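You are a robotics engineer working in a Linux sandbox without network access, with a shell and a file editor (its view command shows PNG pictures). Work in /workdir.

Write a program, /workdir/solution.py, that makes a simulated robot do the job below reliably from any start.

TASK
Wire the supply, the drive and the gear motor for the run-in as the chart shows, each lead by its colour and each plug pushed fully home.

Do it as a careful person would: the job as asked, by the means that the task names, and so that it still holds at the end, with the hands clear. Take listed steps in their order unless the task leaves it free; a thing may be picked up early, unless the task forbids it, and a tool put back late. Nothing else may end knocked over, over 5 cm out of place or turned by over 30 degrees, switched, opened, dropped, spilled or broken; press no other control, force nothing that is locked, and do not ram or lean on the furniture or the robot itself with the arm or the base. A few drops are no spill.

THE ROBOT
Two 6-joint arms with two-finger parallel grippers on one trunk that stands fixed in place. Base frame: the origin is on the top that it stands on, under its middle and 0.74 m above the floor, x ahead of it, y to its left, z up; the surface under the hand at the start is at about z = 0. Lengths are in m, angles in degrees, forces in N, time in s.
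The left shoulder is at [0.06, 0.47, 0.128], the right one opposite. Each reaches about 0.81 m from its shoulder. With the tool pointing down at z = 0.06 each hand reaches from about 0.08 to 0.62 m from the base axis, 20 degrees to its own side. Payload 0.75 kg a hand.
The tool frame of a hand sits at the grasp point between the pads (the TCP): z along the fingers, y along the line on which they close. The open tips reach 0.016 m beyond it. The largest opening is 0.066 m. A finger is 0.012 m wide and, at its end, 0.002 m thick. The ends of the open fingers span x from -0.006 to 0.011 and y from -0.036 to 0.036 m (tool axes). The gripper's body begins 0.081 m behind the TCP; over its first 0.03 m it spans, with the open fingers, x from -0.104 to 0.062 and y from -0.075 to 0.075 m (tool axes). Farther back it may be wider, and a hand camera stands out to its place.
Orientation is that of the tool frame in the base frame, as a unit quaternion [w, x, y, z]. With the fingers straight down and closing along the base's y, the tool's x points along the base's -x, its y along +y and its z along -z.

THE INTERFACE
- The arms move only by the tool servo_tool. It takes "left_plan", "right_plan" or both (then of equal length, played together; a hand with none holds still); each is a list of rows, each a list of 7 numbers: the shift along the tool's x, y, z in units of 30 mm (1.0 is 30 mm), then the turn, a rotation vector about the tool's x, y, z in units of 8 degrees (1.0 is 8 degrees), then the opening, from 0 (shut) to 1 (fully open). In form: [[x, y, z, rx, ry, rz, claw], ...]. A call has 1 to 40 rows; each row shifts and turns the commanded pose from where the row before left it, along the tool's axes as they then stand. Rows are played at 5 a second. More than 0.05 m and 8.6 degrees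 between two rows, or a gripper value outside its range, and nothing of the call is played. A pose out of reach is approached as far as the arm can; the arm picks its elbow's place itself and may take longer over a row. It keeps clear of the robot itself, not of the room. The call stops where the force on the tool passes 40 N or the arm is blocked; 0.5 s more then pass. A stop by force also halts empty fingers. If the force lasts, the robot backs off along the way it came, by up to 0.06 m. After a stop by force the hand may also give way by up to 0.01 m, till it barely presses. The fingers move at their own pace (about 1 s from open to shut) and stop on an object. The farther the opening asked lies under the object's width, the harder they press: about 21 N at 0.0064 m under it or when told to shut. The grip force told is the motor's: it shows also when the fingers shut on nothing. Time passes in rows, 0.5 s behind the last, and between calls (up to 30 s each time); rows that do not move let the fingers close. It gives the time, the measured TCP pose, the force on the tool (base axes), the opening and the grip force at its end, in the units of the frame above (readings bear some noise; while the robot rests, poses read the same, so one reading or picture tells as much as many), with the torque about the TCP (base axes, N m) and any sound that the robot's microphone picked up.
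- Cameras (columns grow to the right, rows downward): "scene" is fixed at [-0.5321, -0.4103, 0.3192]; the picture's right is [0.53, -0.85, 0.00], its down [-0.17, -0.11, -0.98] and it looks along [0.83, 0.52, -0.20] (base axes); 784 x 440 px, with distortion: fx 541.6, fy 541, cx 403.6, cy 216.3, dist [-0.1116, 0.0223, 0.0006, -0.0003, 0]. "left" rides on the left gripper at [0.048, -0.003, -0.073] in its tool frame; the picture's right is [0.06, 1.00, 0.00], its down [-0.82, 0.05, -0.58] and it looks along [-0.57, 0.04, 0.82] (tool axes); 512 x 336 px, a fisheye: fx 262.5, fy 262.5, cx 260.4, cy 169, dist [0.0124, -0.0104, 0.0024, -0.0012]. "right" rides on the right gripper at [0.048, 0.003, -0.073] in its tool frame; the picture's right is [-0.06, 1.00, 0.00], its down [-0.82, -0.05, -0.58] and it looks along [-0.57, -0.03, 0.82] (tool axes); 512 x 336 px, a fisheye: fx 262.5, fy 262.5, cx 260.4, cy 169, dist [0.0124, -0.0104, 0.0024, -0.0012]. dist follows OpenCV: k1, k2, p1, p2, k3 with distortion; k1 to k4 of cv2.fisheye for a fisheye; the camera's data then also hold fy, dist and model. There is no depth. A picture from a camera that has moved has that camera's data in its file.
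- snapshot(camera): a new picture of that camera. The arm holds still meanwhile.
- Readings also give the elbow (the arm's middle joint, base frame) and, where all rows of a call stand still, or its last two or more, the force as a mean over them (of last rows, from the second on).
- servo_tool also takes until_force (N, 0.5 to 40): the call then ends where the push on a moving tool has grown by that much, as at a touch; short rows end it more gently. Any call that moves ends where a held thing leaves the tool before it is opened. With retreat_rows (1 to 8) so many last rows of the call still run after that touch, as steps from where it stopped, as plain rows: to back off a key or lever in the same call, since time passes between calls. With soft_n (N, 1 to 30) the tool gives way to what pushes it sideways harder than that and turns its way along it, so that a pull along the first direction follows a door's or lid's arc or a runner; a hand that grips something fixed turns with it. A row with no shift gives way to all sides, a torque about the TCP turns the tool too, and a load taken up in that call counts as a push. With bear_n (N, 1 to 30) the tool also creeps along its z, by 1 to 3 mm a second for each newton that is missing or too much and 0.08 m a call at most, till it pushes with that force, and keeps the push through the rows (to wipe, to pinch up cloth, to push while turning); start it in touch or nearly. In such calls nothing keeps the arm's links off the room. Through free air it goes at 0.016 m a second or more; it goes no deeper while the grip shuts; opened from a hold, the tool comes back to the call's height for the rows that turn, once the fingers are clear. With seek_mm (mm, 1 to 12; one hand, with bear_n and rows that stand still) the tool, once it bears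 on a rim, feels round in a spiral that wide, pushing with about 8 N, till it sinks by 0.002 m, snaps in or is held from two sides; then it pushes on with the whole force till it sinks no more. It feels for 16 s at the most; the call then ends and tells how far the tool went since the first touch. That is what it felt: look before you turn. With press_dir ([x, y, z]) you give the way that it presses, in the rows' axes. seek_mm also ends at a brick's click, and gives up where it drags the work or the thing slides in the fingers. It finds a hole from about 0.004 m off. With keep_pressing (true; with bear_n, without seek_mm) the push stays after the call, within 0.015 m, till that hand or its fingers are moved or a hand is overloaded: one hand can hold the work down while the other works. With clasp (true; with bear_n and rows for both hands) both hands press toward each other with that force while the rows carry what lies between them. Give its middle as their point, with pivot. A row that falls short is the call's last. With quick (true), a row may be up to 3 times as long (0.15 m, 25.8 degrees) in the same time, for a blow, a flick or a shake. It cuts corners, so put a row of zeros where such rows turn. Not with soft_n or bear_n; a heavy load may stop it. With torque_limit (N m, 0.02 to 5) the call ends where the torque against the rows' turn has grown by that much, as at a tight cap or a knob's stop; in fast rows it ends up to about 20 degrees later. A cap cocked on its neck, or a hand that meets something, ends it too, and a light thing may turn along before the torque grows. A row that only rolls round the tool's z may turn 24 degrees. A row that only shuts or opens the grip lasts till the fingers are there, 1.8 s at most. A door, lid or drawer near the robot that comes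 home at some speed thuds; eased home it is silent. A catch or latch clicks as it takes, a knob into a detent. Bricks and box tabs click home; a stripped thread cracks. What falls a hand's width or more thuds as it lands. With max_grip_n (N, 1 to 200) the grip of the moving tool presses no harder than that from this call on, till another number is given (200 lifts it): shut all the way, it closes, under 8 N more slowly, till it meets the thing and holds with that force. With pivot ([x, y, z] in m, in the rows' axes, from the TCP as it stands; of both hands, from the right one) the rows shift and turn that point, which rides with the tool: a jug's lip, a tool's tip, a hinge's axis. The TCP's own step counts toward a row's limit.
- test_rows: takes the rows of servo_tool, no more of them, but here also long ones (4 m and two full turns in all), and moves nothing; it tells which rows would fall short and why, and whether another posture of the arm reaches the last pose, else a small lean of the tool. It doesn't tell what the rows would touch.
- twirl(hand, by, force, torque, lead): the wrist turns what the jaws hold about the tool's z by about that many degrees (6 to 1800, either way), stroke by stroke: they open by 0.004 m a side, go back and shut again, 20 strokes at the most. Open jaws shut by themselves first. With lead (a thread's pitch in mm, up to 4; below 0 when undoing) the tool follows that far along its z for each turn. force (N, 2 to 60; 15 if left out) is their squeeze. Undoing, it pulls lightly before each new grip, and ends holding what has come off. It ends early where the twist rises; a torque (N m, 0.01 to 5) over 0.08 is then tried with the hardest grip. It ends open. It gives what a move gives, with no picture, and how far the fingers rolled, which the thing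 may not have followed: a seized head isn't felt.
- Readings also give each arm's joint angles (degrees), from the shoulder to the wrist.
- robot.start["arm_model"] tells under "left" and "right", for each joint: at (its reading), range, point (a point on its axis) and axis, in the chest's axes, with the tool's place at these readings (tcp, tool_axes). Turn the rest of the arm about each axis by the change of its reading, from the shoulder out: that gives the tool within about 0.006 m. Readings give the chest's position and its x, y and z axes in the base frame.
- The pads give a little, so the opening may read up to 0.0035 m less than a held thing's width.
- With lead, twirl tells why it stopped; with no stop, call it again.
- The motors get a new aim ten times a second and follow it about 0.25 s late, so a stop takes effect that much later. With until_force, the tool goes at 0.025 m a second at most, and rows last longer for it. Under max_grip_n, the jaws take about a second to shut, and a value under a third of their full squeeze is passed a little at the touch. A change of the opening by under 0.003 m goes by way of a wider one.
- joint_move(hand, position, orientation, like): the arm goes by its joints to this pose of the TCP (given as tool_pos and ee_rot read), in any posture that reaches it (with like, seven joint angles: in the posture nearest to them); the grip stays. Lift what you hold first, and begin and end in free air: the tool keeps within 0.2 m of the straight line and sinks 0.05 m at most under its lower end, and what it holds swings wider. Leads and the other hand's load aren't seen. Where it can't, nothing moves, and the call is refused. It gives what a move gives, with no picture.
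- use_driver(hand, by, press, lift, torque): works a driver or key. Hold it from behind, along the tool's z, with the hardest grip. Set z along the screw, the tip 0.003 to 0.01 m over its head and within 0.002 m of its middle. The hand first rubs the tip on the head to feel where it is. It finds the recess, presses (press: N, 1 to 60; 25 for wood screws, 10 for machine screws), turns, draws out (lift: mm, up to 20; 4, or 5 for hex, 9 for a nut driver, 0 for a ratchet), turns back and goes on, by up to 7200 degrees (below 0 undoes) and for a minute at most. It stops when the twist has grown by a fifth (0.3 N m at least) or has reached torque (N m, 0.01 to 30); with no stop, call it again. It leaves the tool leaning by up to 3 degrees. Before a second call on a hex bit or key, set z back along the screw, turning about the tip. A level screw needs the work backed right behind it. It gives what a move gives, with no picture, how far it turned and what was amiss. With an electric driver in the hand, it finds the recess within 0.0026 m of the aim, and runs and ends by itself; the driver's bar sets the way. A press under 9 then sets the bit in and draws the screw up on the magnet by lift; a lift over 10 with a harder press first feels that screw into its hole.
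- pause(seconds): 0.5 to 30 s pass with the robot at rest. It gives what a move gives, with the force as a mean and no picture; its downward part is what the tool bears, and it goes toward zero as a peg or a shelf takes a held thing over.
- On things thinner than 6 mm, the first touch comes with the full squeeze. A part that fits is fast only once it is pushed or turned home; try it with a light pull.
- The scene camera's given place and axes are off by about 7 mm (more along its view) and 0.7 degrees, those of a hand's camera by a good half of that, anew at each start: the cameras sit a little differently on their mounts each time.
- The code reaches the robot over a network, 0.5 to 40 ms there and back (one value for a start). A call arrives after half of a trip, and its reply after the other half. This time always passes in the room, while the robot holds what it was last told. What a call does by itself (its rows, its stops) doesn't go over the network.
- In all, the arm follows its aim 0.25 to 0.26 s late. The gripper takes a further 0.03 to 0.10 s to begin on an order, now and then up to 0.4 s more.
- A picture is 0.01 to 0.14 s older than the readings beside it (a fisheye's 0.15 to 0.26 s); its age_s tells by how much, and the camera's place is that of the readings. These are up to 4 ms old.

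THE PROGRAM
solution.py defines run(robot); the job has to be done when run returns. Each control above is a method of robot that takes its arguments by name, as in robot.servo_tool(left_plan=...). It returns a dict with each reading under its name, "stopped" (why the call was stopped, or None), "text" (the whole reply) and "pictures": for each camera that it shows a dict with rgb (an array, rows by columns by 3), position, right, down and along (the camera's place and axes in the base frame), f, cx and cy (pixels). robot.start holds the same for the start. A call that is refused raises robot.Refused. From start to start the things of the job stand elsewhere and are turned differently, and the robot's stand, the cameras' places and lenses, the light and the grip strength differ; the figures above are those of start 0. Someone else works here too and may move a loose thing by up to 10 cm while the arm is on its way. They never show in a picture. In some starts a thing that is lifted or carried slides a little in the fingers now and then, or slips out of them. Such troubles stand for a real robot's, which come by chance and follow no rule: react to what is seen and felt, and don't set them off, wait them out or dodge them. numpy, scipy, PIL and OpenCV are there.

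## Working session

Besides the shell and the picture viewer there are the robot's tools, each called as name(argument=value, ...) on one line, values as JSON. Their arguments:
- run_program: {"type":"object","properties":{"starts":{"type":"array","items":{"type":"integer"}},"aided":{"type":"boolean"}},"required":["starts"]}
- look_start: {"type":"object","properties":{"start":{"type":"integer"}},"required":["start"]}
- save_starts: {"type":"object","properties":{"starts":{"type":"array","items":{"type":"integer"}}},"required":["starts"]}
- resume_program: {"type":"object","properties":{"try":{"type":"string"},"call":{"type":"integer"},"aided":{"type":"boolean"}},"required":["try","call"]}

Start 0 reads:
time: 0.0
left_tool_pos: [0.2725, 0.1006, 0.2856]
left_ee_rot: [-0.003, 0.001, 1.0, 0.005]
left_wrist_force: [0.6, 0.7, 0.0]
left_ft_torque: [0.03, 0.01, 0.0]
left_opening: 0.0659
left_grasp_force: 0.1
left_joint angles: [60.1, 16.3, 0.0, 57.1, 0.0, 107.4, 60.0]
left_elbow: [0.1289, 0.3467, 0.404]
right_tool_pos: [0.31, -0.1731, 0.2539]
right_ee_rot: [-0.003, -0.001, 1.0, -0.005]
right_wrist_force: [-0.5, -0.6, 1.2]
right_ft_torque: [-0.01, 0.01, -0.03]
right_opening: 0.066
right_grasp_force: 0.0
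right_joint angles: [50.0, 6.3, 0.0, 77.1, -0.1, 97.2, 49.9]
right_elbow: [0.1192, -0.399, 0.4196]
chest position: [-0.0, -0.0, 0.1282]
chest axes: [[1.0, 0.0, 0.0], [0.0, 1.0, 0.0], [0.0, 0.0, 1.0]]
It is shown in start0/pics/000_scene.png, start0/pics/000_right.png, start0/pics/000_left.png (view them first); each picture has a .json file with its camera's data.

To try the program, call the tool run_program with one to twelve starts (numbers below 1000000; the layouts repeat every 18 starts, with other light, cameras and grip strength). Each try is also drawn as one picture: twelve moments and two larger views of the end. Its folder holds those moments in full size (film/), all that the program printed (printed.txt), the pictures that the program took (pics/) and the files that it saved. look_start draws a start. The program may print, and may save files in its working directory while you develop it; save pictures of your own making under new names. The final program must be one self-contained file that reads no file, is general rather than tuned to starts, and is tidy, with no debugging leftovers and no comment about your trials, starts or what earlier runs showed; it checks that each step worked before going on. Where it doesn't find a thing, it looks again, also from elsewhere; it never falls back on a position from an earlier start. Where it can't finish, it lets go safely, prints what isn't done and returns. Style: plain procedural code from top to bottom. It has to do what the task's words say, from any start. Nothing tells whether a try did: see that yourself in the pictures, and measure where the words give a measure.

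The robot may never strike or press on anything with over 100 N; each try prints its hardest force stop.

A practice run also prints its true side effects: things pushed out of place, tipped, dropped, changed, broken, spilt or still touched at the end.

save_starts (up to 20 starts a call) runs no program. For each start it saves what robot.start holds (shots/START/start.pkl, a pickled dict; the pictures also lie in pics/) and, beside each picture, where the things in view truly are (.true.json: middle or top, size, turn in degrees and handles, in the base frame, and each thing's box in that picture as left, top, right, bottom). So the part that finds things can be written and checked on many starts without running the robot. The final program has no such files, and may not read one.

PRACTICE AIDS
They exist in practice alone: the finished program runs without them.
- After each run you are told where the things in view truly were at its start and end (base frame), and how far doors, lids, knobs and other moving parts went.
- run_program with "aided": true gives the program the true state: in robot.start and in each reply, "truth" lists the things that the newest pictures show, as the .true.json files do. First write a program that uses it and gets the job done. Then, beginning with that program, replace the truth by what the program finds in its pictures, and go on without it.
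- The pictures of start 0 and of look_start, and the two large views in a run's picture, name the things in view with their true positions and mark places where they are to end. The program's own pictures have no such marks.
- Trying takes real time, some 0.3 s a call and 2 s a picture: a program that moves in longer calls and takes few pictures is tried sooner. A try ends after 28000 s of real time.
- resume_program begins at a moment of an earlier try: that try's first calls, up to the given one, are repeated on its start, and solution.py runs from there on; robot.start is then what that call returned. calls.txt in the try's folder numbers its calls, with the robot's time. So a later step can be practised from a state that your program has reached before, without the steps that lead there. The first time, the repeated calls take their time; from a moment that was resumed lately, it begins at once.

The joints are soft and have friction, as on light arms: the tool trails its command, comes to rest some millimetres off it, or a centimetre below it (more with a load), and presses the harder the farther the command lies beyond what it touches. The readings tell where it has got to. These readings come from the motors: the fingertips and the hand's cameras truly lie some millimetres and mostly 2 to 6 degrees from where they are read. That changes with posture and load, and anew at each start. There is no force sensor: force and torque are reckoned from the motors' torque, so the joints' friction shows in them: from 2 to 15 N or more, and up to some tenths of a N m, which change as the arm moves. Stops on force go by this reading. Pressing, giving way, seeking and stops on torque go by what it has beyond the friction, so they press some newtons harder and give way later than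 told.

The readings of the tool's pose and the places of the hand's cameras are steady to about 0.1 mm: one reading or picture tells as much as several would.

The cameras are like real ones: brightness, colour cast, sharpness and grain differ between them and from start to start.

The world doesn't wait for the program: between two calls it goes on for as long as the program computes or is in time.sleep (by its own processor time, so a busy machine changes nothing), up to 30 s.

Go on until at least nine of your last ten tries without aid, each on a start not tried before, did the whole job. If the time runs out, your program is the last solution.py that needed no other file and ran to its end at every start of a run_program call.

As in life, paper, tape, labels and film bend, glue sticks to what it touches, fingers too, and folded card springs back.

```bash
cd /workdir; ls -laR . | head -50; cat start0/pics/*.json; nproc; free -g; python3 -V
```

```text
.:
total 16
drwxr-xr-x  4 agent agent 4096 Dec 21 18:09 .
drwxr-xr-x 22 root  root  4096 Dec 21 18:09 ..
drwxr-xr-x  2 agent agent 4096 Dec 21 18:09 pics
drwxr-xr-x  3 agent agent 4096 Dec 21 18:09 start0

./pics:
total 8
drwxr-xr-x 2 agent agent 4096 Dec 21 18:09 .
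drwxr-xr-x 4 agent agent 4096 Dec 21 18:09 ..

./start0:
total 12
drwxr-xr-x 3 agent agent 4096 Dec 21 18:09 .
drwxr-xr-x 4 agent agent 4096 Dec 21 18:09 ..
drwxr-xr-x 2 agent agent 4096 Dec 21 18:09 pics

./start0/pics:
total 892
drwxr-xr-x 2 agent agent   4096 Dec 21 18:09 .
drwxr-xr-x 3 agent agent   4096 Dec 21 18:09 ..
-rw-r--r-- 1 agent agent    275 Jan  1  1970 000_left.json
-rw-r--r-- 1 agent agent 225466 Jan  1  1970 000_left.png
-rw-r--r-- 1 agent agent    276 Jan  1  1970 000_right.json
-rw-r--r-- 1 agent agent 210709 Jan  1  1970 000_right.png
-rw-r--r-- 1 agent agent    278 Jan  1  1970 000_scene.json
-rw-r--r-- 1 agent agent 450056 Jan  1  1970 000_scene.png
{"position": [0.2244, 0.0967, 0.3597], "right": [-0.0581, 0.9982, 0.0103], "down": [0.8205, 0.0418, 0.5702], "along": [0.5687, 0.0415, -0.8215], "f": 262.5, "cx": 260.4, "cy": 169.0, "fy": 262.5, "dist": [0.0124, -0.0104, 0.0024, -0.0012], "model": "fisheye", "age_s": 0.228}{"position": [0.2625, -0.1693, 0.3271], "right": [0.0591, 0.9982, -0.012], "down": [0.8199, -0.0417, 0.571], "along": [0.5694, -0.0436, -0.8209], "f": 262.5, "cx": 260.4, "cy": 169.0, "fy": 262.5, "dist": [0.0124, -0.0104, 0.0024, -0.0012], "model": "fisheye", "age_s": 0.227}{"position": [-0.5321, -0.4103, 0.3192], "right": [0.5315, -0.8471, 0.0], "down": [-0.172, -0.1079, -0.9792], "along": [0.8294, 0.5204, -0.2031], "f": 541.6, "cx": 403.6, "cy": 216.3, "fy": 541.0, "dist": [-0.1116, 0.0223, 0.0006, -0.0003, 0], "model": "radial", "age_s": 0.116}2
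               total        used        free      shared  buff/cache   available
Mem:               3           0           3           0           0           3
Swap:              0           0           0
Python 3.13.15
```

View /workdir/start0/pics/000_scene.png

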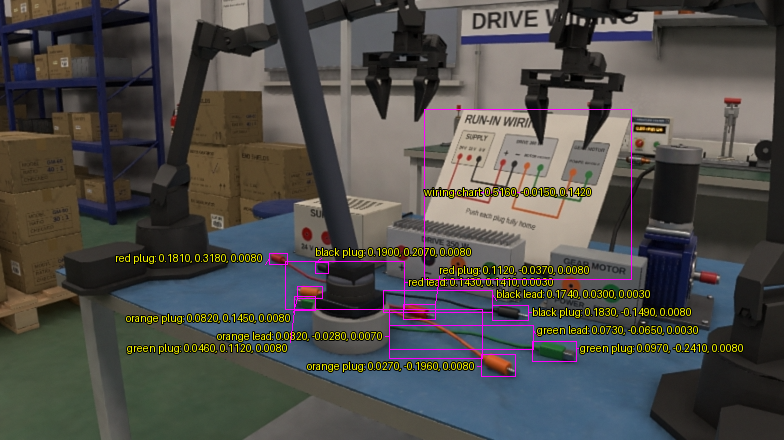

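View /workdir/start0/pics/000_right.png

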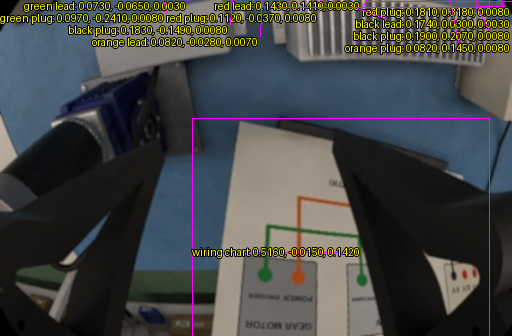

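View /workdir/start0/pics/000_left.png

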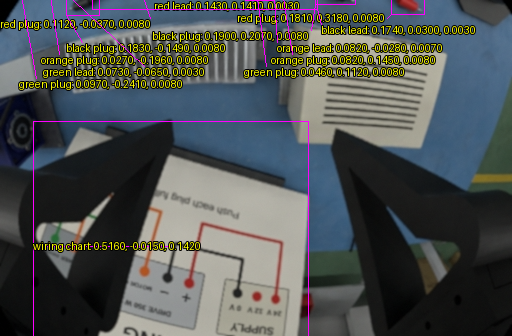

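save_starts(starts=[0,1,2,3,4,5,6,7,8,9,10,11,12,13,14,15,16,17])

```text
shots/0: start.pkl, pics/000_scene.true.json, pics/000_right.true.json, pics/000_left.true.json
shots/1: start.pkl, pics/000_scene.true.json, pics/000_right.true.json, pics/000_left.true.json
shots/2: start.pkl, pics/000_scene.true.json, pics/000_right.true.json, pics/000_left.true.json
shots/3: start.pkl, pics/000_scene.true.json, pics/000_right.true.json, pics/000_left.true.json
shots/4: start.pkl, pics/000_scene.true.json, pics/000_right.true.json, pics/000_left.true.json
shots/5: start.pkl, pics/000_scene.true.json, pics/000_right.true.json, pics/000_left.true.json
shots/6: start.pkl, pics/000_scene.true.json, pics/000_right.true.json, pics/000_left.true.json
shots/7: start.pkl, pics/000_scene.true.json, pics/000_right.true.json, pics/000_left.true.json
shots/8: start.pkl, pics/000_scene.true.json, pics/000_right.true.json, pics/000_left.true.json
shots/9: start.pkl, pics/000_scene.true.json, pics/000_right.true.json, pics/000_left.true.json
shots/10: start.pkl, pics/000_scene.true.json, pics/000_right.true.json, pics/000_left.true.json
shots/11: start.pkl, pics/000_scene.true.json, pics/000_right.true.json, pics/000_left.true.json
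shots/12: start.pkl, pics/000_scene.true.json, pics/000_right.true.json, pics/000_left.true.json
shots/13: start.pkl, pics/000_scene.true.json, pics/000_right.true.json, pics/000_left.true.json
shots/14: start.pkl, pics/000_scene.true.json, pics/000_right.true.json, pics/000_left.true.json
shots/15: start.pkl, pics/000_scene.true.json, pics/000_right.true.json, pics/000_left.true.json
shots/16: start.pkl, pics/000_scene.true.json, pics/000_right.true.json, pics/000_left.true.json
shots/17: start.pkl, pics/000_scene.true.json, pics/000_right.true.json, pics/000_left.true.json
```

```bash
cd /workdir; ls -la shots/0 shots/0/pics; cat shots/0/pics/000_scene.true.json; echo; cat shots/0/pics/000_left.true.json; python3 -c "
import pickle
s=pickle.load(open('shots/0/start.pkl','rb'))
for k,v in s.items():
    if k=='pictures':
        for c,p in v.items(): print(c,{a:(b if a!='rgb' else b.shape) for a,b in p.items()})
    else: print(k,':',v)
"; pip list 2>/dev/null
```

```text
shots/0:
total 2036
drwxr-xr-x  3 agent agent    4096 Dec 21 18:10 .
drwxr-xr-x 20 agent agent    4096 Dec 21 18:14 ..
drwxr-xr-x  2 agent agent    4096 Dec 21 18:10 pics
-rw-r--r--  1 agent agent 2072044 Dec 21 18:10 start.pkl

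shots/0/pics:
total 876
drwxr-xr-x 2 agent agent   4096 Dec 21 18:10 .
drwxr-xr-x 3 agent agent   4096 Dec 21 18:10 ..
-rw-r--r-- 1 agent agent    275 Jan  1  1970 000_left.json
-rw-r--r-- 1 agent agent 210034 Jan  1  1970 000_left.png
-rw-r--r-- 1 agent agent   2387 Jan  1  1970 000_left.true.json
-rw-r--r-- 1 agent agent    276 Jan  1  1970 000_right.json
-rw-r--r-- 1 agent agent 199931 Jan  1  1970 000_right.png
-rw-r--r-- 1 agent agent   2340 Jan  1  1970 000_right.true.json
-rw-r--r-- 1 agent agent    278 Jan  1  1970 000_scene.json
-rw-r--r-- 1 agent agent 447844 Jan  1  1970 000_scene.png
-rw-r--r-- 1 agent agent   2402 Jan  1  1970 000_scene.true.json
{"time_s": 0.0, "things": [{"name": "red lead", "centre": [0.143, 0.141, 0.003], "corners": [[0.176, 0.293, 0.008], [0.114, -0.012, 0.008], [0.114, -0.012, 0.008], [0.176, 0.293, 0.008]], "top_z": 0.008, "box": [285, 261, 404, 309]}, {"name": "red plug", "centre": [0.181, 0.318, 0.008], "size": [0.015, 0.015, 0.054], "yaw": -11.0, "tilt": 90, "foot_top_z": [0.0, 0.015], "box": [269, 253, 287, 264]}, {"name": "red plug", "centre": [0.112, -0.037, 0.008], "size": [0.015, 0.015, 0.054], "yaw": 176.0, "tilt": 90, "foot_top_z": [0.0, 0.015], "box": [403, 304, 435, 319]}, {"name": "black lead", "centre": [0.174, 0.03, 0.003], "corners": [[0.185, 0.183, 0.008], [0.185, 0.183, 0.008], [0.181, -0.124, 0.008], [0.181, -0.124, 0.008]], "top_z": 0.008, "box": [383, 290, 492, 312]}, {"name": "black plug", "centre": [0.19, 0.207, 0.008], "size": [0.015, 0.015, 0.054], "yaw": -12.0, "tilt": 90, "foot_top_z": [0.0, 0.015], "box": [315, 262, 328, 273]}, {"name": "black plug", "centre": [0.183, -0.149, 0.008], "size": [0.015, 0.015, 0.054], "yaw": -175.0, "tilt": 90, "foot_top_z": [0.0, 0.015], "box": [492, 305, 528, 320]}, {"name":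 "orange lead", "centre": [0.082, -0.028, 0.007], "corners": [[0.087, 0.123, 0.008], [0.034, -0.174, 0.008], [0.034, -0.174, 0.008], [0.087, 0.123, 0.008]], "top_z": 0.014, "box": [389, 309, 482, 358]}, {"name": "orange plug", "centre": [0.082, 0.145, 0.008], "size": [0.015, 0.015, 0.05], "yaw": -176.0, "tilt": 90, "foot_top_z": [0.0, 0.015], "box": [297, 286, 322, 298]}, {"name": "orange plug", "centre": [0.027, -0.196, 0.008], "size": [0.015, 0.015, 0.05], "yaw": 172.0, "tilt": 90, "foot_top_z": [0.0, 0.015], "box": [481, 354, 515, 376]}, {"name": "green lead", "centre": [0.073, -0.065, 0.003], "corners": [[0.05, 0.087, 0.008], [0.05, 0.087, 0.008], [0.096, -0.216, 0.008], [0.096, -0.216, 0.008]], "top_z": 0.008, "box": [389, 325, 533, 349]}, {"name": "green plug", "centre": [0.046, 0.112, 0.008], "size": [0.016, 0.015, 0.053], "yaw": 8.0, "tilt": 90, "foot_top_z": [0.0, 0.015], "box": [294, 296, 315, 310]}, {"name": "green plug", "centre": [0.097, -0.241, 0.008], "size": [0.016, 0.015, 0.053], "yaw": -178.0, "tilt": 90, "foot_top_z": [0.0, 0.015], "box": [532, 341, 576, 361]}, {"name": "wiring chart", "centre": [0.516, -0.015, 0.142], "size": [0.42, 0.165, 0.284], "yaw": -109.0, "tilt": 0, "foot_top_z": [0.0, 0.284], "box": [424, 109, 631, 279]}]}
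{"time_s": 0.0, "things": [{"name": "red lead", "centre": [0.143, 0.141, 0.003], "corners": [[0.176, 0.293, 0.008], [0.114, -0.012, 0.008], [0.114, -0.012, 0.008], [0.176, 0.293, 0.008]], "top_z": 0.008, "box": [154, -62, 394, -2]}, {"name": "red plug", "centre": [0.181, 0.318, 0.008], "size": [0.015, 0.015, 0.054], "yaw": -11.0, "tilt": 90, "foot_top_z": [0.0, 0.015], "box": [391, -8, 424, 14]}, {"name": "red plug", "centre": [0.112, -0.037, 0.008], "size": [0.015, 0.015, 0.054], "yaw": 176.0, "tilt": 90, "foot_top_z": [0.0, 0.015], "box": [128, -70, 172, -47]}, {"name": "black lead", "centre": [0.174, 0.03, 0.003], "corners": [[0.185, 0.183, 0.008], [0.185, 0.183, 0.008], [0.181, -0.124, 0.008], [0.181, -0.124, 0.008]], "top_z": 0.008, "box": [92, -33, 317, 9]}, {"name": "black plug", "centre": [0.19, 0.207, 0.008], "size": [0.015, 0.015, 0.054], "yaw": -12.0, "tilt": 90, "foot_top_z": [0.0, 0.015], "box": [315, -17, 355, 4]}, {"name": "black plug", "centre": [0.183, -0.149, 0.008], "size": [0.015, 0.015, 0.054], "yaw": -175.0, "tilt": 90, "foot_top_z": [0.0, 0.015], "box": [66, -7, 99, 15]}, {"name": "orange lead", "centre": [0.082, -0.028, 0.007], "corners": [[0.087, 0.123, 0.008], [0.034, -0.174, 0.008], [0.034, -0.174, 0.008], [0.087, 0.123, 0.008]], "top_z": 0.014, "box": [37, -123, 273, -19]}, {"name": "orange plug", "centre": [0.082, 0.145, 0.008], "size": [0.015, 0.015, 0.05], "yaw": -176.0, "tilt": 90, "foot_top_z": [0.0, 0.015], "box": [271, -94, 313, -77]}, {"name": "orange plug", "centre": [0.027, -0.196, 0.008], "size": [0.015, 0.015, 0.05], "yaw": 172.0, "tilt": 90, "foot_top_z": [0.0, 0.015], "box": [41, -89, 77, -62]}, {"name": "green lead", "centre": [0.073, -0.065, 0.003], "corners": [[0.05, 0.087, 0.008], [0.05, 0.087, 0.008], [0.096, -0.216, 0.008],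 [0.096, -0.216, 0.008]], "top_z": 0.008, "box": [43, -108, 245, -28]}, {"name": "green plug", "centre": [0.046, 0.112, 0.008], "size": [0.016, 0.015, 0.053], "yaw": 8.0, "tilt": 90, "foot_top_z": [0.0, 0.015], "box": [244, -116, 288, -101]}, {"name": "green plug", "centre": [0.097, -0.241, 0.008], "size": [0.016, 0.015, 0.053], "yaw": -178.0, "tilt": 90, "foot_top_z": [0.0, 0.015], "box": [19, -45, 54, -16]}, {"name": "wiring chart", "centre": [0.516, -0.015, 0.142], "size": [0.42, 0.165, 0.284], "yaw": -109.0, "tilt": 0, "foot_top_z": [0.0, 0.284], "box": [33, 121, 308, 373]}]}stopped : None
text : time: 0.0
left_tool_pos: [0.2725, 0.1006, 0.2856]
left_ee_rot: [-0.003, 0.001, 1.0, 0.005]
left_wrist_force: [0.6, 0.7, 0.0]
left_ft_torque: [0.03, 0.01, 0.0]
left_opening: 0.0659
left_grasp_force: 0.1
left_joint angles: [60.1, 16.3, 0.0, 57.1, 0.0, 107.4, 60.0]
left_elbow: [0.1289, 0.3467, 0.404]
right_tool_pos: [0.31, -0.1731, 0.2539]
right_ee_rot: [-0.003, -0.001, 1.0, -0.005]
right_wrist_force: [-0.5, -0.6, 1.2]
right_ft_torque: [-0.01, 0.01, -0.03]
right_opening: 0.066
right_grasp_force: 0.0
right_joint angles: [50.0, 6.3, 0.0, 77.1, -0.1, 97.2, 49.9]
right_elbow: [0.1192, -0.399, 0.4196]
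chest position: [-0.0, -0.0, 0.1282]
chest axes: [[1.0, 0.0, 0.0], [0.0, 1.0, 0.0], [0.0, 0.0, 1.0]]
time : 0.0
left_tool_pos : [0.2725, 0.1006, 0.2856]
left_ee_rot : [-0.003, 0.001, 1.0, 0.005]
left_wrist_force : [0.6, 0.7, 0.0]
left_ft_torque : [0.03, 0.01, 0.0]
left_opening : 0.0659
left_grasp_force : 0.1
left_joint angles : [60.1, 16.3, 0.0, 57.1, 0.0, 107.4, 60.0]
left_elbow : [0.1289, 0.3467, 0.404]
right_tool_pos : [0.31, -0.1731, 0.2539]
right_ee_rot : [-0.003, -0.001, 1.0, -0.005]
right_wrist_force : [-0.5, -0.6, 1.2]
right_ft_torque : [-0.01, 0.01, -0.03]
right_opening : 0.066
right_grasp_force : 0.0
right_joint angles : [50.0, 6.3, 0.0, 77.1, -0.1, 97.2, 49.9]
right_elbow : [0.1192, -0.399, 0.4196]
chest position : [-0.0, -0.0, 0.1282]
chest axes : [[1.0, 0.0, 0.0], [0.0, 1.0, 0.0], [0.0, 0.0, 1.0]]
scene {'position': array([-0.5321, -0.4103,  0.3192]), 'right': array([ 0.5315, -0.8471,  0.    ]), 'down': array([-0.172 , -0.1079, -0.9792]), 'along': array([ 0.8294,  0.5204, -0.2031]), 'f': 541.6, 'cx': 403.6, 'cy': 216.3, 'fy': 541.0, 'dist': array([-0.1116,  0.0223,  0.0006, -0.0003,  0.    ]), 'model': 'radial', 'age_s': 0.116, 'rgb': (440, 784, 3)}
right {'position': array([ 0.2625, -0.1693,  0.3271]), 'right': array([ 0.0591,  0.9982, -0.012 ]), 'down': array([ 0.8199, -0.0417,  0.571 ]), 'along': array([ 0.5694, -0.0436, -0.8209]), 'f': 262.5, 'cx': 260.4, 'cy': 169.0, 'fy': 262.5, 'dist': array([ 0.0124, -0.0104,  0.0024, -0.0012]), 'model': 'fisheye', 'age_s': 0.227, 'rgb': (336, 512, 3)}
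left {'position': array([0.2244, 0.0967, 0.3597]), 'right': array([-0.0581,  0.9982,  0.0103]), 'down': array([0.8205, 0.0418, 0.5702]), 'along': array([ 0.5687,  0.0415, -0.8215]), 'f': 262.5, 'cx': 260.4, 'cy': 169.0, 'fy': 262.5, 'dist': array([ 0.0124, -0.0104,  0.0024, -0.0012]), 'model': 'fisheye', 'age_s': 0.228, 'rgb': (336, 512, 3)}
arm_model : {'left': {'at': [60.12, 16.27, 0.0, 57.06, -0.04, 107.39, 60.0], 'range': [[-175.0, 175.0], [-104.0, 70.0], [0.0, 0.0], [2.0, 178.0], [-175.0, 175.0], [-105.0, 126.0], [-175.0, 175.0]], 'point': [[0.06, 0.47, -0.048], [0.06, 0.47, 0.0], [0.06, 0.47, 0.0], [0.1304, 0.3475, 0.2713], [0.2258, 0.1814, 0.3287], [0.2736, 0.0984, 0.3574], [0.2729, 0.0995, 0.2526]], 'axis': [[0.0, 0.0, -1.0], [0.867, 0.4982, 0.0], [0.0, 0.0, 0.0], [0.867, 0.4982, 0.0], [-0.4773, 0.8306, -0.2867], [0.867, 0.4984, 0.0006], [0.0058, -0.0113, 0.9999]], 'slides': [False, False, False, False, False, False, False], 'tcp': [0.2725, 0.1006, 0.1576], 'tool_axes': [[-1.0, 0.0011, 0.005], [0.0011, 0.9999, 0.0113], [-0.005, 0.0113, -0.9999]]}, 'right': {'at': [50.02, 6.32, 0.0, 77.14, -0.15, 97.19, 49.9], 'range': [[-175.0, 175.0], [-104.0, 70.0], [0.0, 0.0], [2.0, 178.0], [-175.0, 175.0], [-105.0, 126.0], [-175.0, 175.0]], 'point': [[0.06, -0.47, -0.048], [0.06, -0.47, 0.0], [0.06, -0.47, 0.0], [0.1192, -0.3993, 0.2917], [0.2469, -0.2471, 0.3144], [0.3107, -0.171, 0.3258], [0.3102, -0.172, 0.2211]], 'axis': [[0.0, 0.0, 1.0], [-0.7663, 0.6425, 0.0], [0.0, 0.0, 0.0], [-0.7663, 0.6425, 0.0], [0.6383, 0.7613, 0.1139], [-0.7661, 0.6427, -0.0026], [-0.0053, -0.0103, -0.9999]], 'slides': [False, False, False, False, False, False, False], 'tcp': [0.3098, -0.173, 0.1261], 'tool_axes': [[-1.0, -0.0009, 0.0045], [-0.001, 0.9999, -0.0103], [-0.0045, -0.0103, -0.9999]]}}
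```

```bash
cd /workdir; mkdir -p v; python3 -c "
import cv2,numpy as np
for g in range(3):
    ims=[cv2.imread(f'shots/{i}/pics/000_scene.png') for i in range(g*6,g*6+6)]
    cv2.imwrite(f'v/sc{g}.png',np.vstack([np.hstack(ims[j*2:j*2+2]) for j in range(3)]))
"
```

```text
(no output)
```

View /workdir/v/sc0.png

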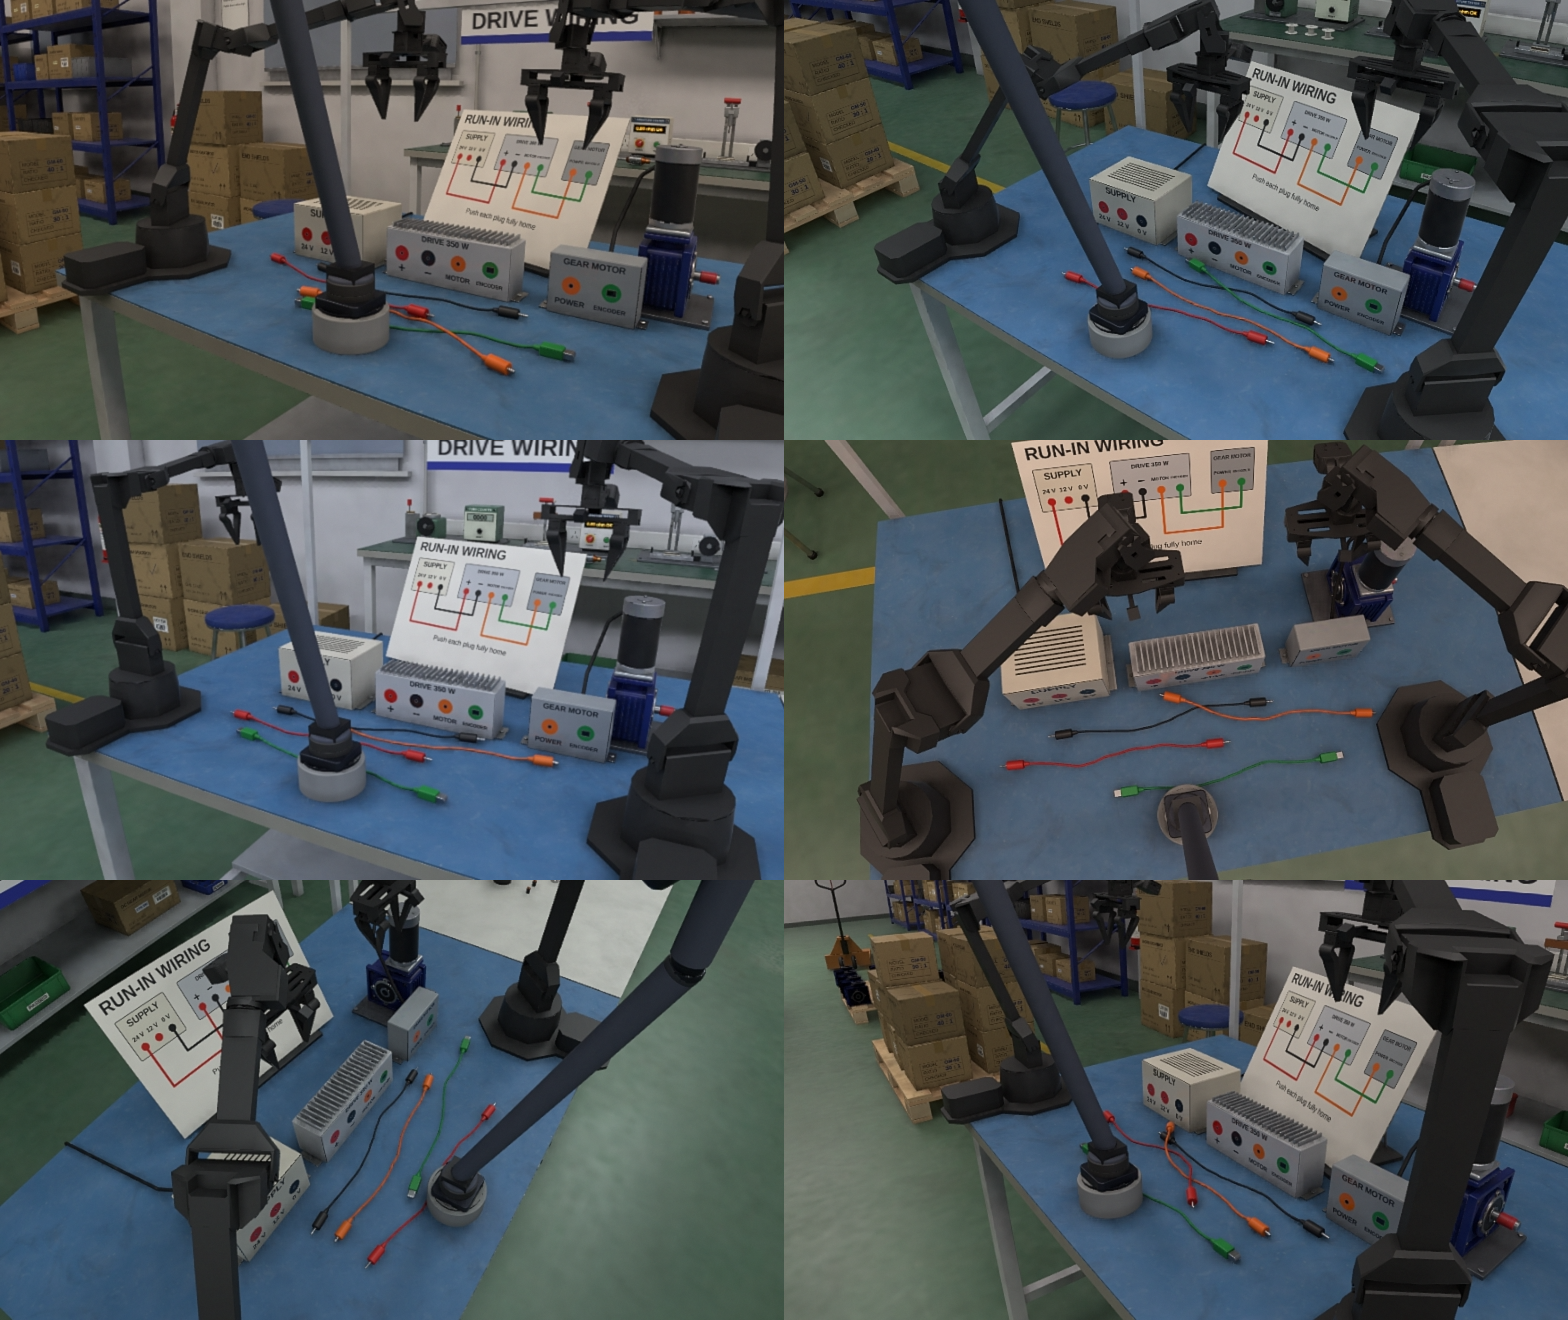

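View /workdir/v/sc1.png

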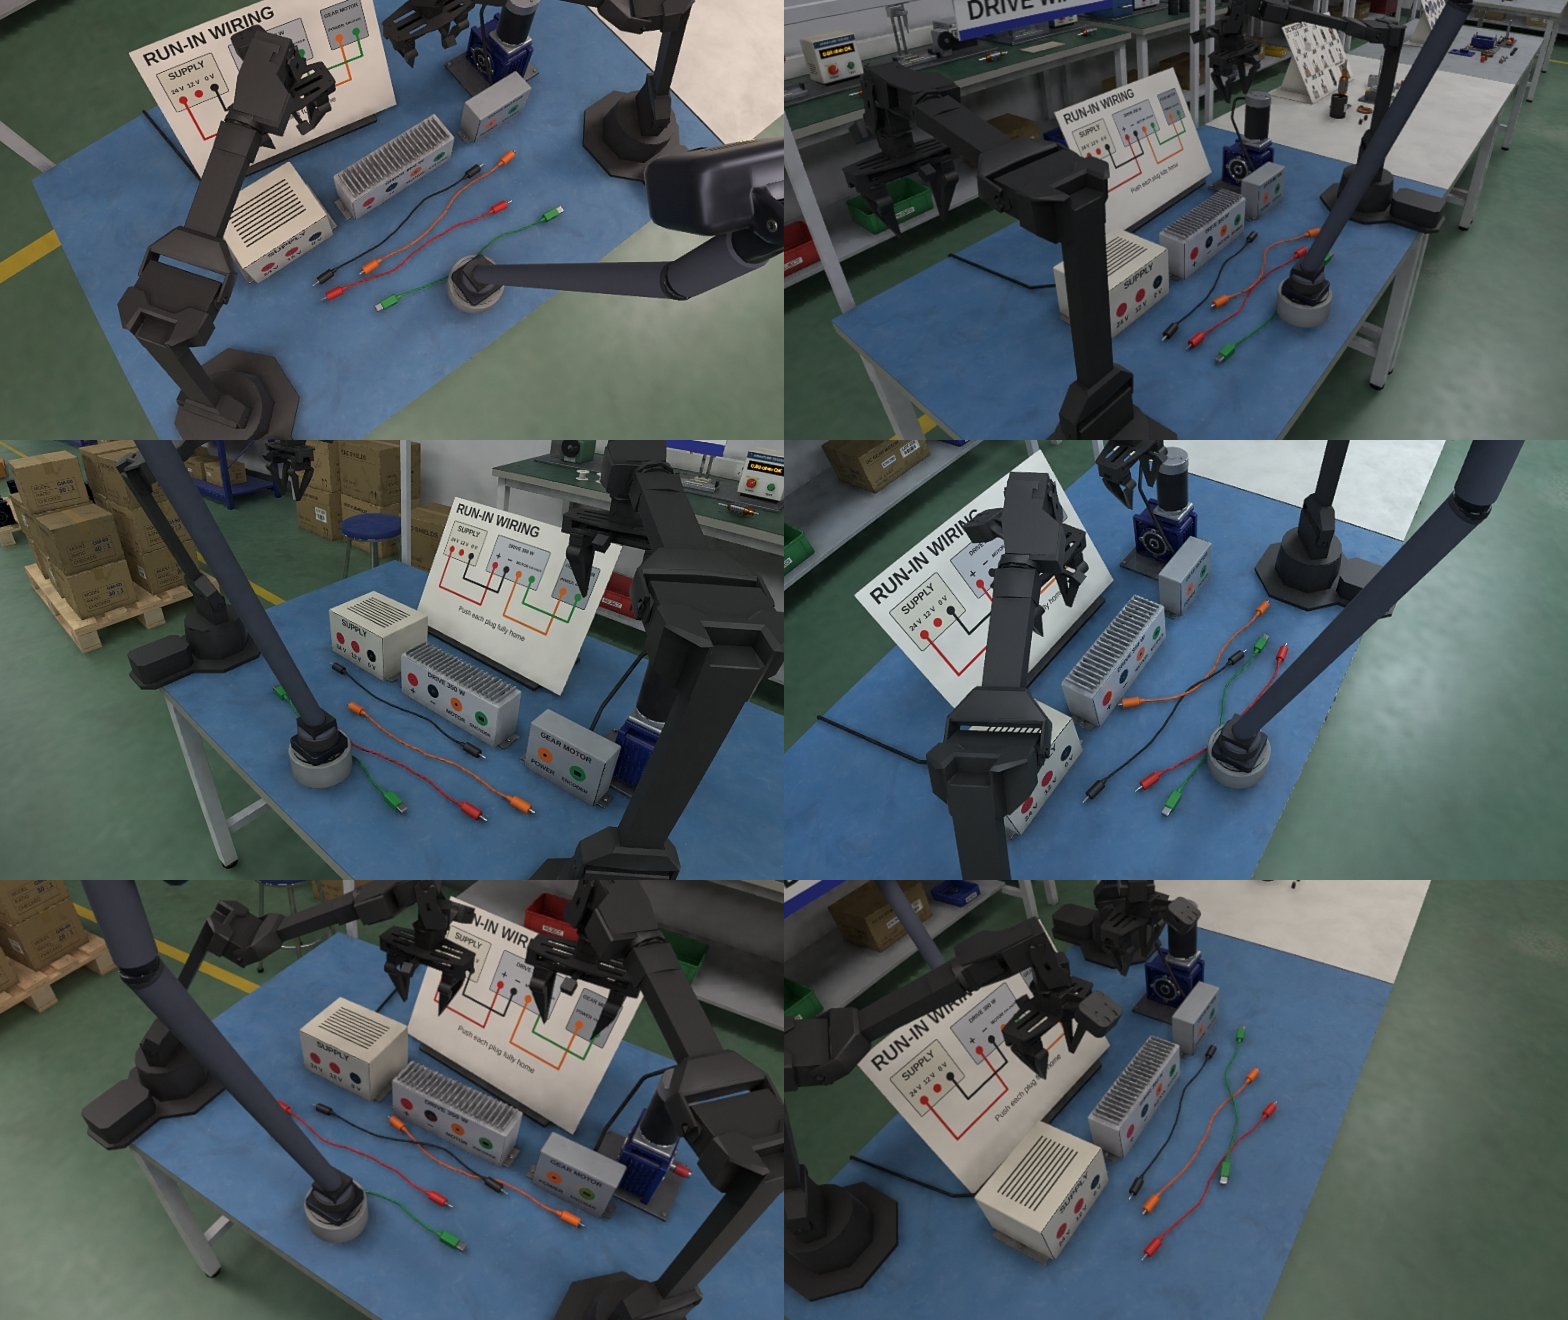

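View /workdir/v/sc2.png

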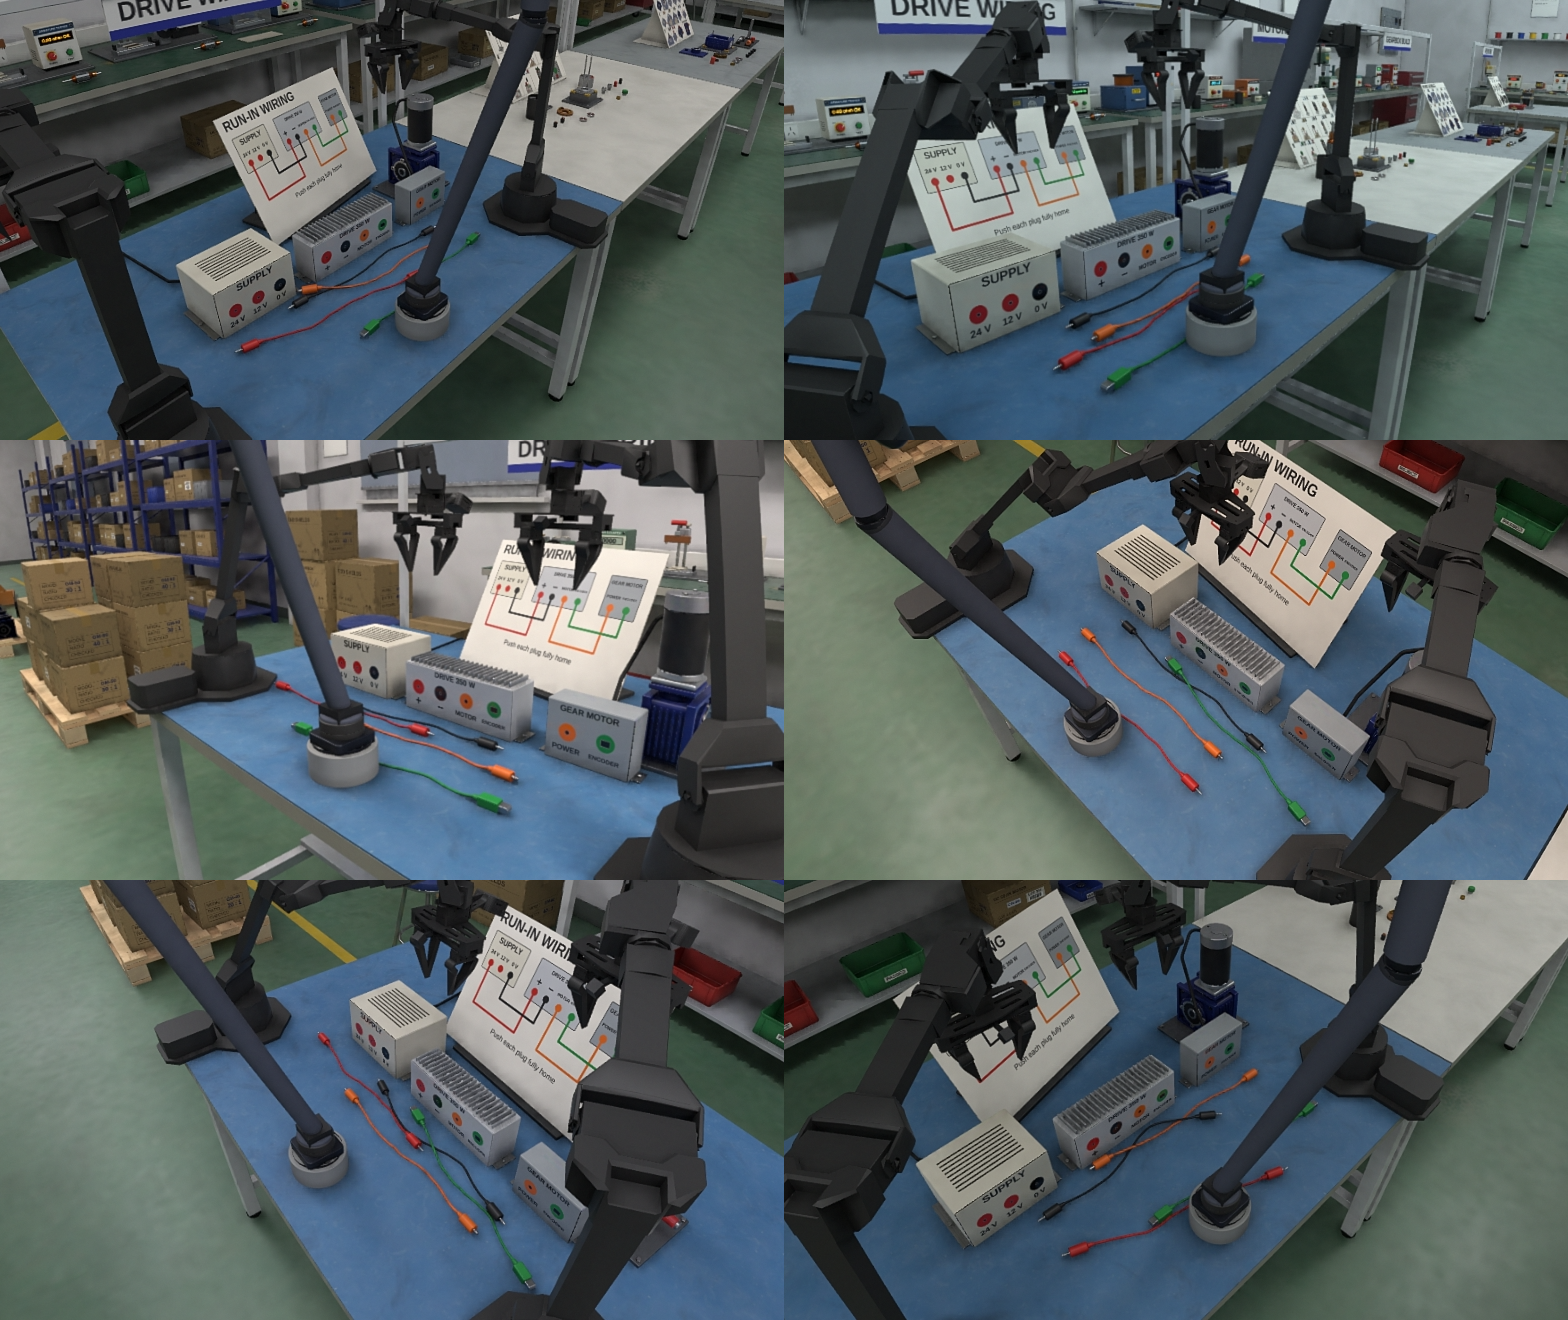

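```bash
cd /workdir; python3 -c "
import json,pickle,numpy as np
for i in range(18):
    th={}
    best=[]
    for c in ['scene','left','right']:
        t=json.load(open(f'shots/{i}/pics/000_{c}.true.json'))['things']
        for x in t:
            th[(x['name'],tuple(x['centre']))]=x
    s=pickle.load(open(f'shots/{i}/start.pkl','rb'))
    print(i,'cam',s['pictures']['scene']['position'],'L',s['left_tool_pos'],'R',s['right_tool_pos'], s['arm_model']['left']['point'][1], s['arm_model']['right']['point'][1],s['chest position'])
    for k,x in th.items():
        if 'lead' in k[0]: continue
        print('   ',x['name'][:6],x['centre'],x.get('yaw'), end=';')
    print()
"
```

```text
0 cam [-0.5321 -0.4103  0.3192] L [0.2725, 0.1006, 0.2856] R [0.31, -0.1731, 0.2539] [0.06, 0.47, 0.0] [0.06, -0.47, 0.0] [-0.0, -0.0, 0.1282]
    red pl [0.181, 0.318, 0.008] -11.0;    red pl [0.112, -0.037, 0.008] 176.0;    black  [0.19, 0.207, 0.008] -12.0;    black  [0.183, -0.149, 0.008] -175.0;    orange [0.082, 0.145, 0.008] -176.0;    orange [0.027, -0.196, 0.008] 172.0;    green  [0.046, 0.112, 0.008] 8.0;    green  [0.097, -0.241, 0.008] -178.0;    wiring [0.516, -0.015, 0.142] -109.0;
1 cam [-0.4624 -0.4524  0.6172] L [0.2892, 0.0254, 0.2522] R [0.3031, -0.289, 0.311] [0.06, 0.47, 0.0] [0.06, -0.47, 0.0] [0.0, -0.0002, 0.1282]
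    red pl [0.064, 0.168, 0.008] 8.0;    red pl [0.111, -0.189, 0.008] -173.0;    black  [0.187, 0.123, 0.008] 0.0;    black  [0.194, -0.234, 0.008] 180.0;    orange [0.141, 0.07, 0.008] -2.0;    orange [0.13, -0.285, 0.008] 178.0;    green  [0.218, -0.001, 0.008] -14.0;    green  [0.153, -0.353, 0.008] 172.0;    wiring [0.491, -0.075, 0.142] -107.0;
2 cam [-0.5938 -0.4072  0.4599] L [0.3973, 0.4704, 0.2924] R [0.3107, -0.2813, 0.296] [0.06, 0.47, 0.0] [0.06, -0.47, 0.0] [0.0001, 0.0, 0.1279]
    red pl [0.114, 0.276, 0.008] 1.0;    red pl [0.119, -0.084, 0.008] -179.0;    black  [0.168, 0.216, 0.008] 3.0;    black  [0.215, -0.14, 0.008] -168.0;    orange [0.149, 0.081, 0.008] 7.0;    orange [0.192, -0.273, 0.008] -173.0;    green  [0.06, 0.211, 0.008] -5.0;    green  [0.027, -0.146, 0.008] 175.0;    wiring [0.542, -0.04, 0.142] -101.0;
3 cam [-0.064   0.0072  1.0106] L [0.2885, 0.0334, 0.253] R [0.3238, -0.2649, 0.2557] [0.06, 0.47, 0.0] [0.06, -0.47, 0.0] [0.0002, -0.0, 0.128]
    red pl [0.134, 0.289, 0.008] -3.0;    red pl [0.116, -0.071, 0.008] 177.0;    black  [0.175, 0.198, 0.008] 0.0;    black  [0.178, -0.161, 0.008] 175.0;    orange [0.212, -0.007, 0.008] -24.0;    orange [0.126, -0.348, 0.008] 170.0;    green  [0.057, 0.094, 0.008] 0.0;    green  [0.057, -0.265, 0.008] -180.0;    wiring [0.529, -0.017, 0.142] -92.0;
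4 cam [-0.1343  0.4111  0.8343] L [0.29, 0.0183, 0.2526] R [0.2693, -0.2303, 0.3172] [0.06, 0.47, 0.0] [0.06, -0.47, 0.0] [-0.0001, -0.0001, 0.128]
    red pl [0.064, 0.158, 0.008] -5.0;    red pl [0.03, -0.2, 0.008] 175.0;    black  [0.177, 0.157, 0.008] 5.0;    black  [0.205, -0.202, 0.008] -175.0;    orange [0.134, 0.148, 0.008] 0.0;    orange [0.169, -0.204, 0.008] -167.0;    green  [0.074, 0.013, 0.008] 13.0;    green  [0.152, -0.337, 0.008] -167.0;    wiring [0.538, -0.059, 0.142] -97.0;
5 cam [-0.3405 -0.6583  0.5075] L [0.3005, 0.47, 0.3256] R [0.271, -0.2286, 0.3334] [0.06, 0.47, 0.0] [0.06, -0.47, 0.0] [-0.0, -0.0, 0.1281]
    red pl [0.14, 0.257, 0.008] -7.0;    red pl [0.101, -0.078, 0.008] 148.0;    black  [0.183, 0.108, 0.008] 2.0;    black  [0.194, -0.251, 0.008] -178.0;    orange [0.209, 0.134, 0.011] -39.0;    orange [0.133, -0.197, 0.008] 179.0;    green  [0.042, 0.154, 0.008] 3.0;    green  [0.062, -0.205, 0.008] -177.0;    wiring [0.44, -0.035, 0.142] -104.0;
6 cam [-0.1049  0.2556  0.9981] L [0.3248, 0.1421, 0.254] R [0.3306, -0.1269, 0.2535] [0.06, 0.47, 0.0] [0.06, -0.47, 0.0] [0.0001, -0.0, 0.128]
    red pl [0.137, 0.219, 0.008] -8.0;    red pl [0.095, -0.139, 0.008] 173.0;    black  [0.173, 0.216, 0.008] 2.0;    black  [0.185, -0.144, 0.008] -178.0;    orange [0.141, 0.135, 0.008] -1.0;    orange [0.169, -0.218, 0.008] -174.0;    green  [0.066, 0.146, 0.008] -7.0;    green  [0.024, -0.211, 0.008] 173.0;    wiring [0.498, 0.092, 0.142] -99.0;
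7 cam [-0.298   0.7783  0.6765] L [0.3964, 0.4697, 0.2876] R [0.3248, -0.2641, 0.2926] [0.06, 0.47, 0.0] [0.06, -0.47, 0.0] [-0.0, -0.0002, 0.1279]
    red pl [0.111, 0.192, 0.008] -3.0;    red pl [0.086, -0.166, 0.008] 172.0;    black  [0.161, 0.199, 0.008] 7.0;    black  [0.204, -0.158, 0.008] -173.0;    orange [0.135, 0.077, 0.008] -16.0;    orange [0.099, -0.254, 0.008] 151.0;    green  [0.052, 0.185, 0.008] -3.0;    green  [0.032, -0.174, 0.008] 177.0;    wiring [0.522, -0.16, 0.142] -89.0;
8 cam [-0.3527 -0.5564  0.6289] L [0.3005, 0.4696, 0.3091] R [0.3042, -0.2871, 0.3125] [0.06, 0.47, 0.0] [0.06, -0.47, 0.0] [-0.0, -0.0001, 0.1279]
    red pl [0.076, 0.119, 0.008] 3.0;    red pl [0.096, -0.241, 0.008] -177.0;    black  [0.196, 0.203, 0.008] 1.0;    black  [0.2, -0.157, 0.008] -179.0;    orange [0.134, 0.07, 0.008] 4.0;    orange [0.158, -0.285, 0.008] -176.0;    green  [0.061, 0.214, 0.008] -5.0;    green  [0.028, -0.143, 0.008] 175.0;    wiring [0.513, 0.023, 0.142] -93.0;
9 cam [-0.1258  0.4076  0.8241] L [0.2877, 0.0359, 0.2531] R [0.3279, -0.2605, 0.2553] [0.06, 0.47, 0.0] [0.06, -0.47, 0.0] [0.0002, -0.0, 0.1281]
    red pl [0.108, 0.104, 0.008] -23.0;    red pl [0.021, -0.24, 0.008] -173.0;    black  [0.175, 0.159, 0.008] -11.0;    black  [0.092, -0.19, 0.008] 162.0;    orange [0.212, -0.011, 0.008] -52.0;    orange [0.1, -0.328, 0.008] 173.0;    green  [0.057, 0.115, 0.008] -1.0;    green  [0.065, -0.24, 0.008] 177.0;    wiring [0.478, -0.042, 0.142] -91.0;
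10 cam [-0.3351 -0.3544  0.7964] L [0.2892, 0.0261, 0.2527] R [0.2827, -0.2135, 0.3223] [0.06, 0.47, 0.0] [0.06, -0.47, 0.0] [0.0001, -0.0001, 0.128]
    red pl [0.125, 0.238, 0.008] -1.0;    red pl [0.117, -0.122, 0.008] 179.0;    black  [0.165, 0.167, 0.008] 6.0;    black  [0.194, -0.187, 0.008] 173.0;    orange [0.215, 0.029, 0.008] -13.0;    orange [0.205, -0.321, 0.008] -179.0;    green  [0.066, 0.181, 0.008] -1.0;    green  [0.062, -0.178, 0.008] 179.0;    wiring [0.471, -0.059, 0.142] -99.0;
11 cam [ 0.7564 -0.5267  0.8303] L [0.3274, 0.1368, 0.2539] R [0.333, -0.1186, 0.2533] [0.06, 0.47, 0.0] [0.06, -0.47, 0.0] [-0.0, 0.0002, 0.128]
    red pl [0.546, -0.236, 0.008] 169.0;    red pl [0.615, 0.117, 0.008] -11.0;    black  [0.467, -0.149, 0.008] -177.0;    black  [0.446, 0.21, 0.008] 3.0;    orange [0.506, -0.166, 0.008] 172.0;    orange [0.551, 0.186, 0.008] -9.0;    green  [0.593, -0.05, 0.008] -164.0;    green  [0.482, 0.286, 0.008] 15.0;    wiring [0.165, -0.08, 0.142] 87.0;
12 cam [-0.4813  0.5876  0.7117] L [0.3968, 0.4702, 0.2783] R [0.388, -0.3472, 0.2824] [0.06, 0.47, 0.0] [0.06, -0.47, 0.0] [-0.0, 0.0, 0.1281]
    red pl [0.181, 0.257, 0.008] -14.0;    red pl [0.097, -0.094, 0.008] 167.0;    black  [0.208, 0.12, 0.008] -4.0;    black  [0.183, -0.239, 0.008] 176.0;    orange [0.223, 0.081, 0.008] -36.0;    orange [0.147, -0.254, 0.008] -180.0;    green  [0.055, 0.078, 0.008] 5.0;    green  [0.087, -0.279, 0.008] -175.0;    wiring [0.499, -0.151, 0.142] -78.0;
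13 cam [-0.4061  0.5372  0.3833] L [0.3503, 0.0569, 0.2527] R [0.2851, -0.2108, 0.302] [0.06, 0.47, 0.0] [0.06, -0.47, 0.0] [-0.0001, 0.0001, 0.128]
    red pl [0.103, 0.187, 0.008] 3.0;    red pl [0.122, -0.173, 0.008] -177.0;    black  [0.18, 0.113, 0.008] 4.0;    black  [0.207, -0.246, 0.008] -176.0;    orange [0.125, 0.109, 0.008] 2.0;    orange [0.138, -0.246, 0.008] -178.0;    green  [0.026, 0.17, 0.008] 7.0;    green  [0.068, -0.186, 0.008] -173.0;    wiring [0.512, -0.003, 0.142] -84.0;
14 cam [-0.4177 -0.5227  0.373 ] L [0.3261, 0.1387, 0.2537] R [0.327, -0.1356, 0.2537] [0.06, 0.47, 0.0] [0.06, -0.47, 0.0] [-0.0001, 0.0, 0.1281]
    red pl [0.13, 0.358, 0.008] 5.0;    red pl [0.163, 0.0, 0.008] -175.0;    black  [0.174, 0.249, 0.008] 4.0;    black  [0.197, -0.111, 0.008] -176.0;    orange [0.13, 0.177, 0.008] 1.0;    orange [0.136, -0.179, 0.008] -179.0;    green  [0.035, 0.148, 0.008] 5.0;    green  [0.063, -0.21, 0.008] -175.0;    wiring [0.535, -0.019, 0.142] -103.0;
15 cam [-0.2296 -0.4739  0.8639] L [0.2899, 0.016, 0.252] R [0.368, -0.3256, 0.2884] [0.06, 0.47, 0.0] [0.06, -0.47, 0.0] [0.0001, -0.0001, 0.128]
    red pl [0.06, 0.168, 0.008] -2.0;    red pl [0.05, -0.192, 0.008] 178.0;    black  [0.201, 0.143, 0.008] -3.0;    black  [0.185, -0.217, 0.008] 178.0;    orange [0.129, 0.182, 0.008] -1.0;    orange [0.122, -0.173, 0.008] 179.0;    green  [0.2, 0.004, 0.008] -10.0;    green  [0.138, -0.35, 0.008] 170.0;    wiring [0.481, 0.008, 0.142] -98.0;
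16 cam [-0.2303 -0.5786  0.7659] L [0.2882, 0.0352, 0.2538] R [0.3154, -0.2757, 0.3271] [0.06, 0.47, 0.0] [0.06, -0.47, 0.0] [-0.0001, 0.0001, 0.128]
    red pl [0.179, 0.304, 0.008] -2.0;    red pl [0.163, -0.056, 0.008] 178.0;    black  [0.198, 0.098, 0.008] -14.0;    black  [0.18, -0.255, 0.008] 174.0;    orange [0.134, 0.111, 0.008] 0.0;    orange [0.131, -0.244, 0.008] 179.0;    green  [0.206, -0.009, 0.008] -12.0;    green  [0.14, -0.36, 0.008] 170.0;    wiring [0.467, -0.047, 0.142] -92.0;
17 cam [-0.2949  0.3665  0.7988] L [0.314, 0.1641, 0.2543] R [0.3218, -0.1473, 0.2543] [0.06, 0.47, 0.0] [0.06, -0.47, 0.0] [0.0001, 0.0001, 0.128]
    red pl [0.114, 0.206, 0.008] -20.0;    red pl [-0.01, -0.132, 0.008] 160.0;    black  [0.199, 0.196, 0.008] -3.0;    black  [0.164, -0.144, 0.008] 146.0;    orange [0.221, 0.071, 0.008] -7.0;    orange [0.18, -0.283, 0.008] 177.0;    green  [0.067, 0.065, 0.008] -3.0;    green  [0.041, -0.293, 0.008] 177.0;    wiring [0.529, -0.001, 0.142] -74.0;
```

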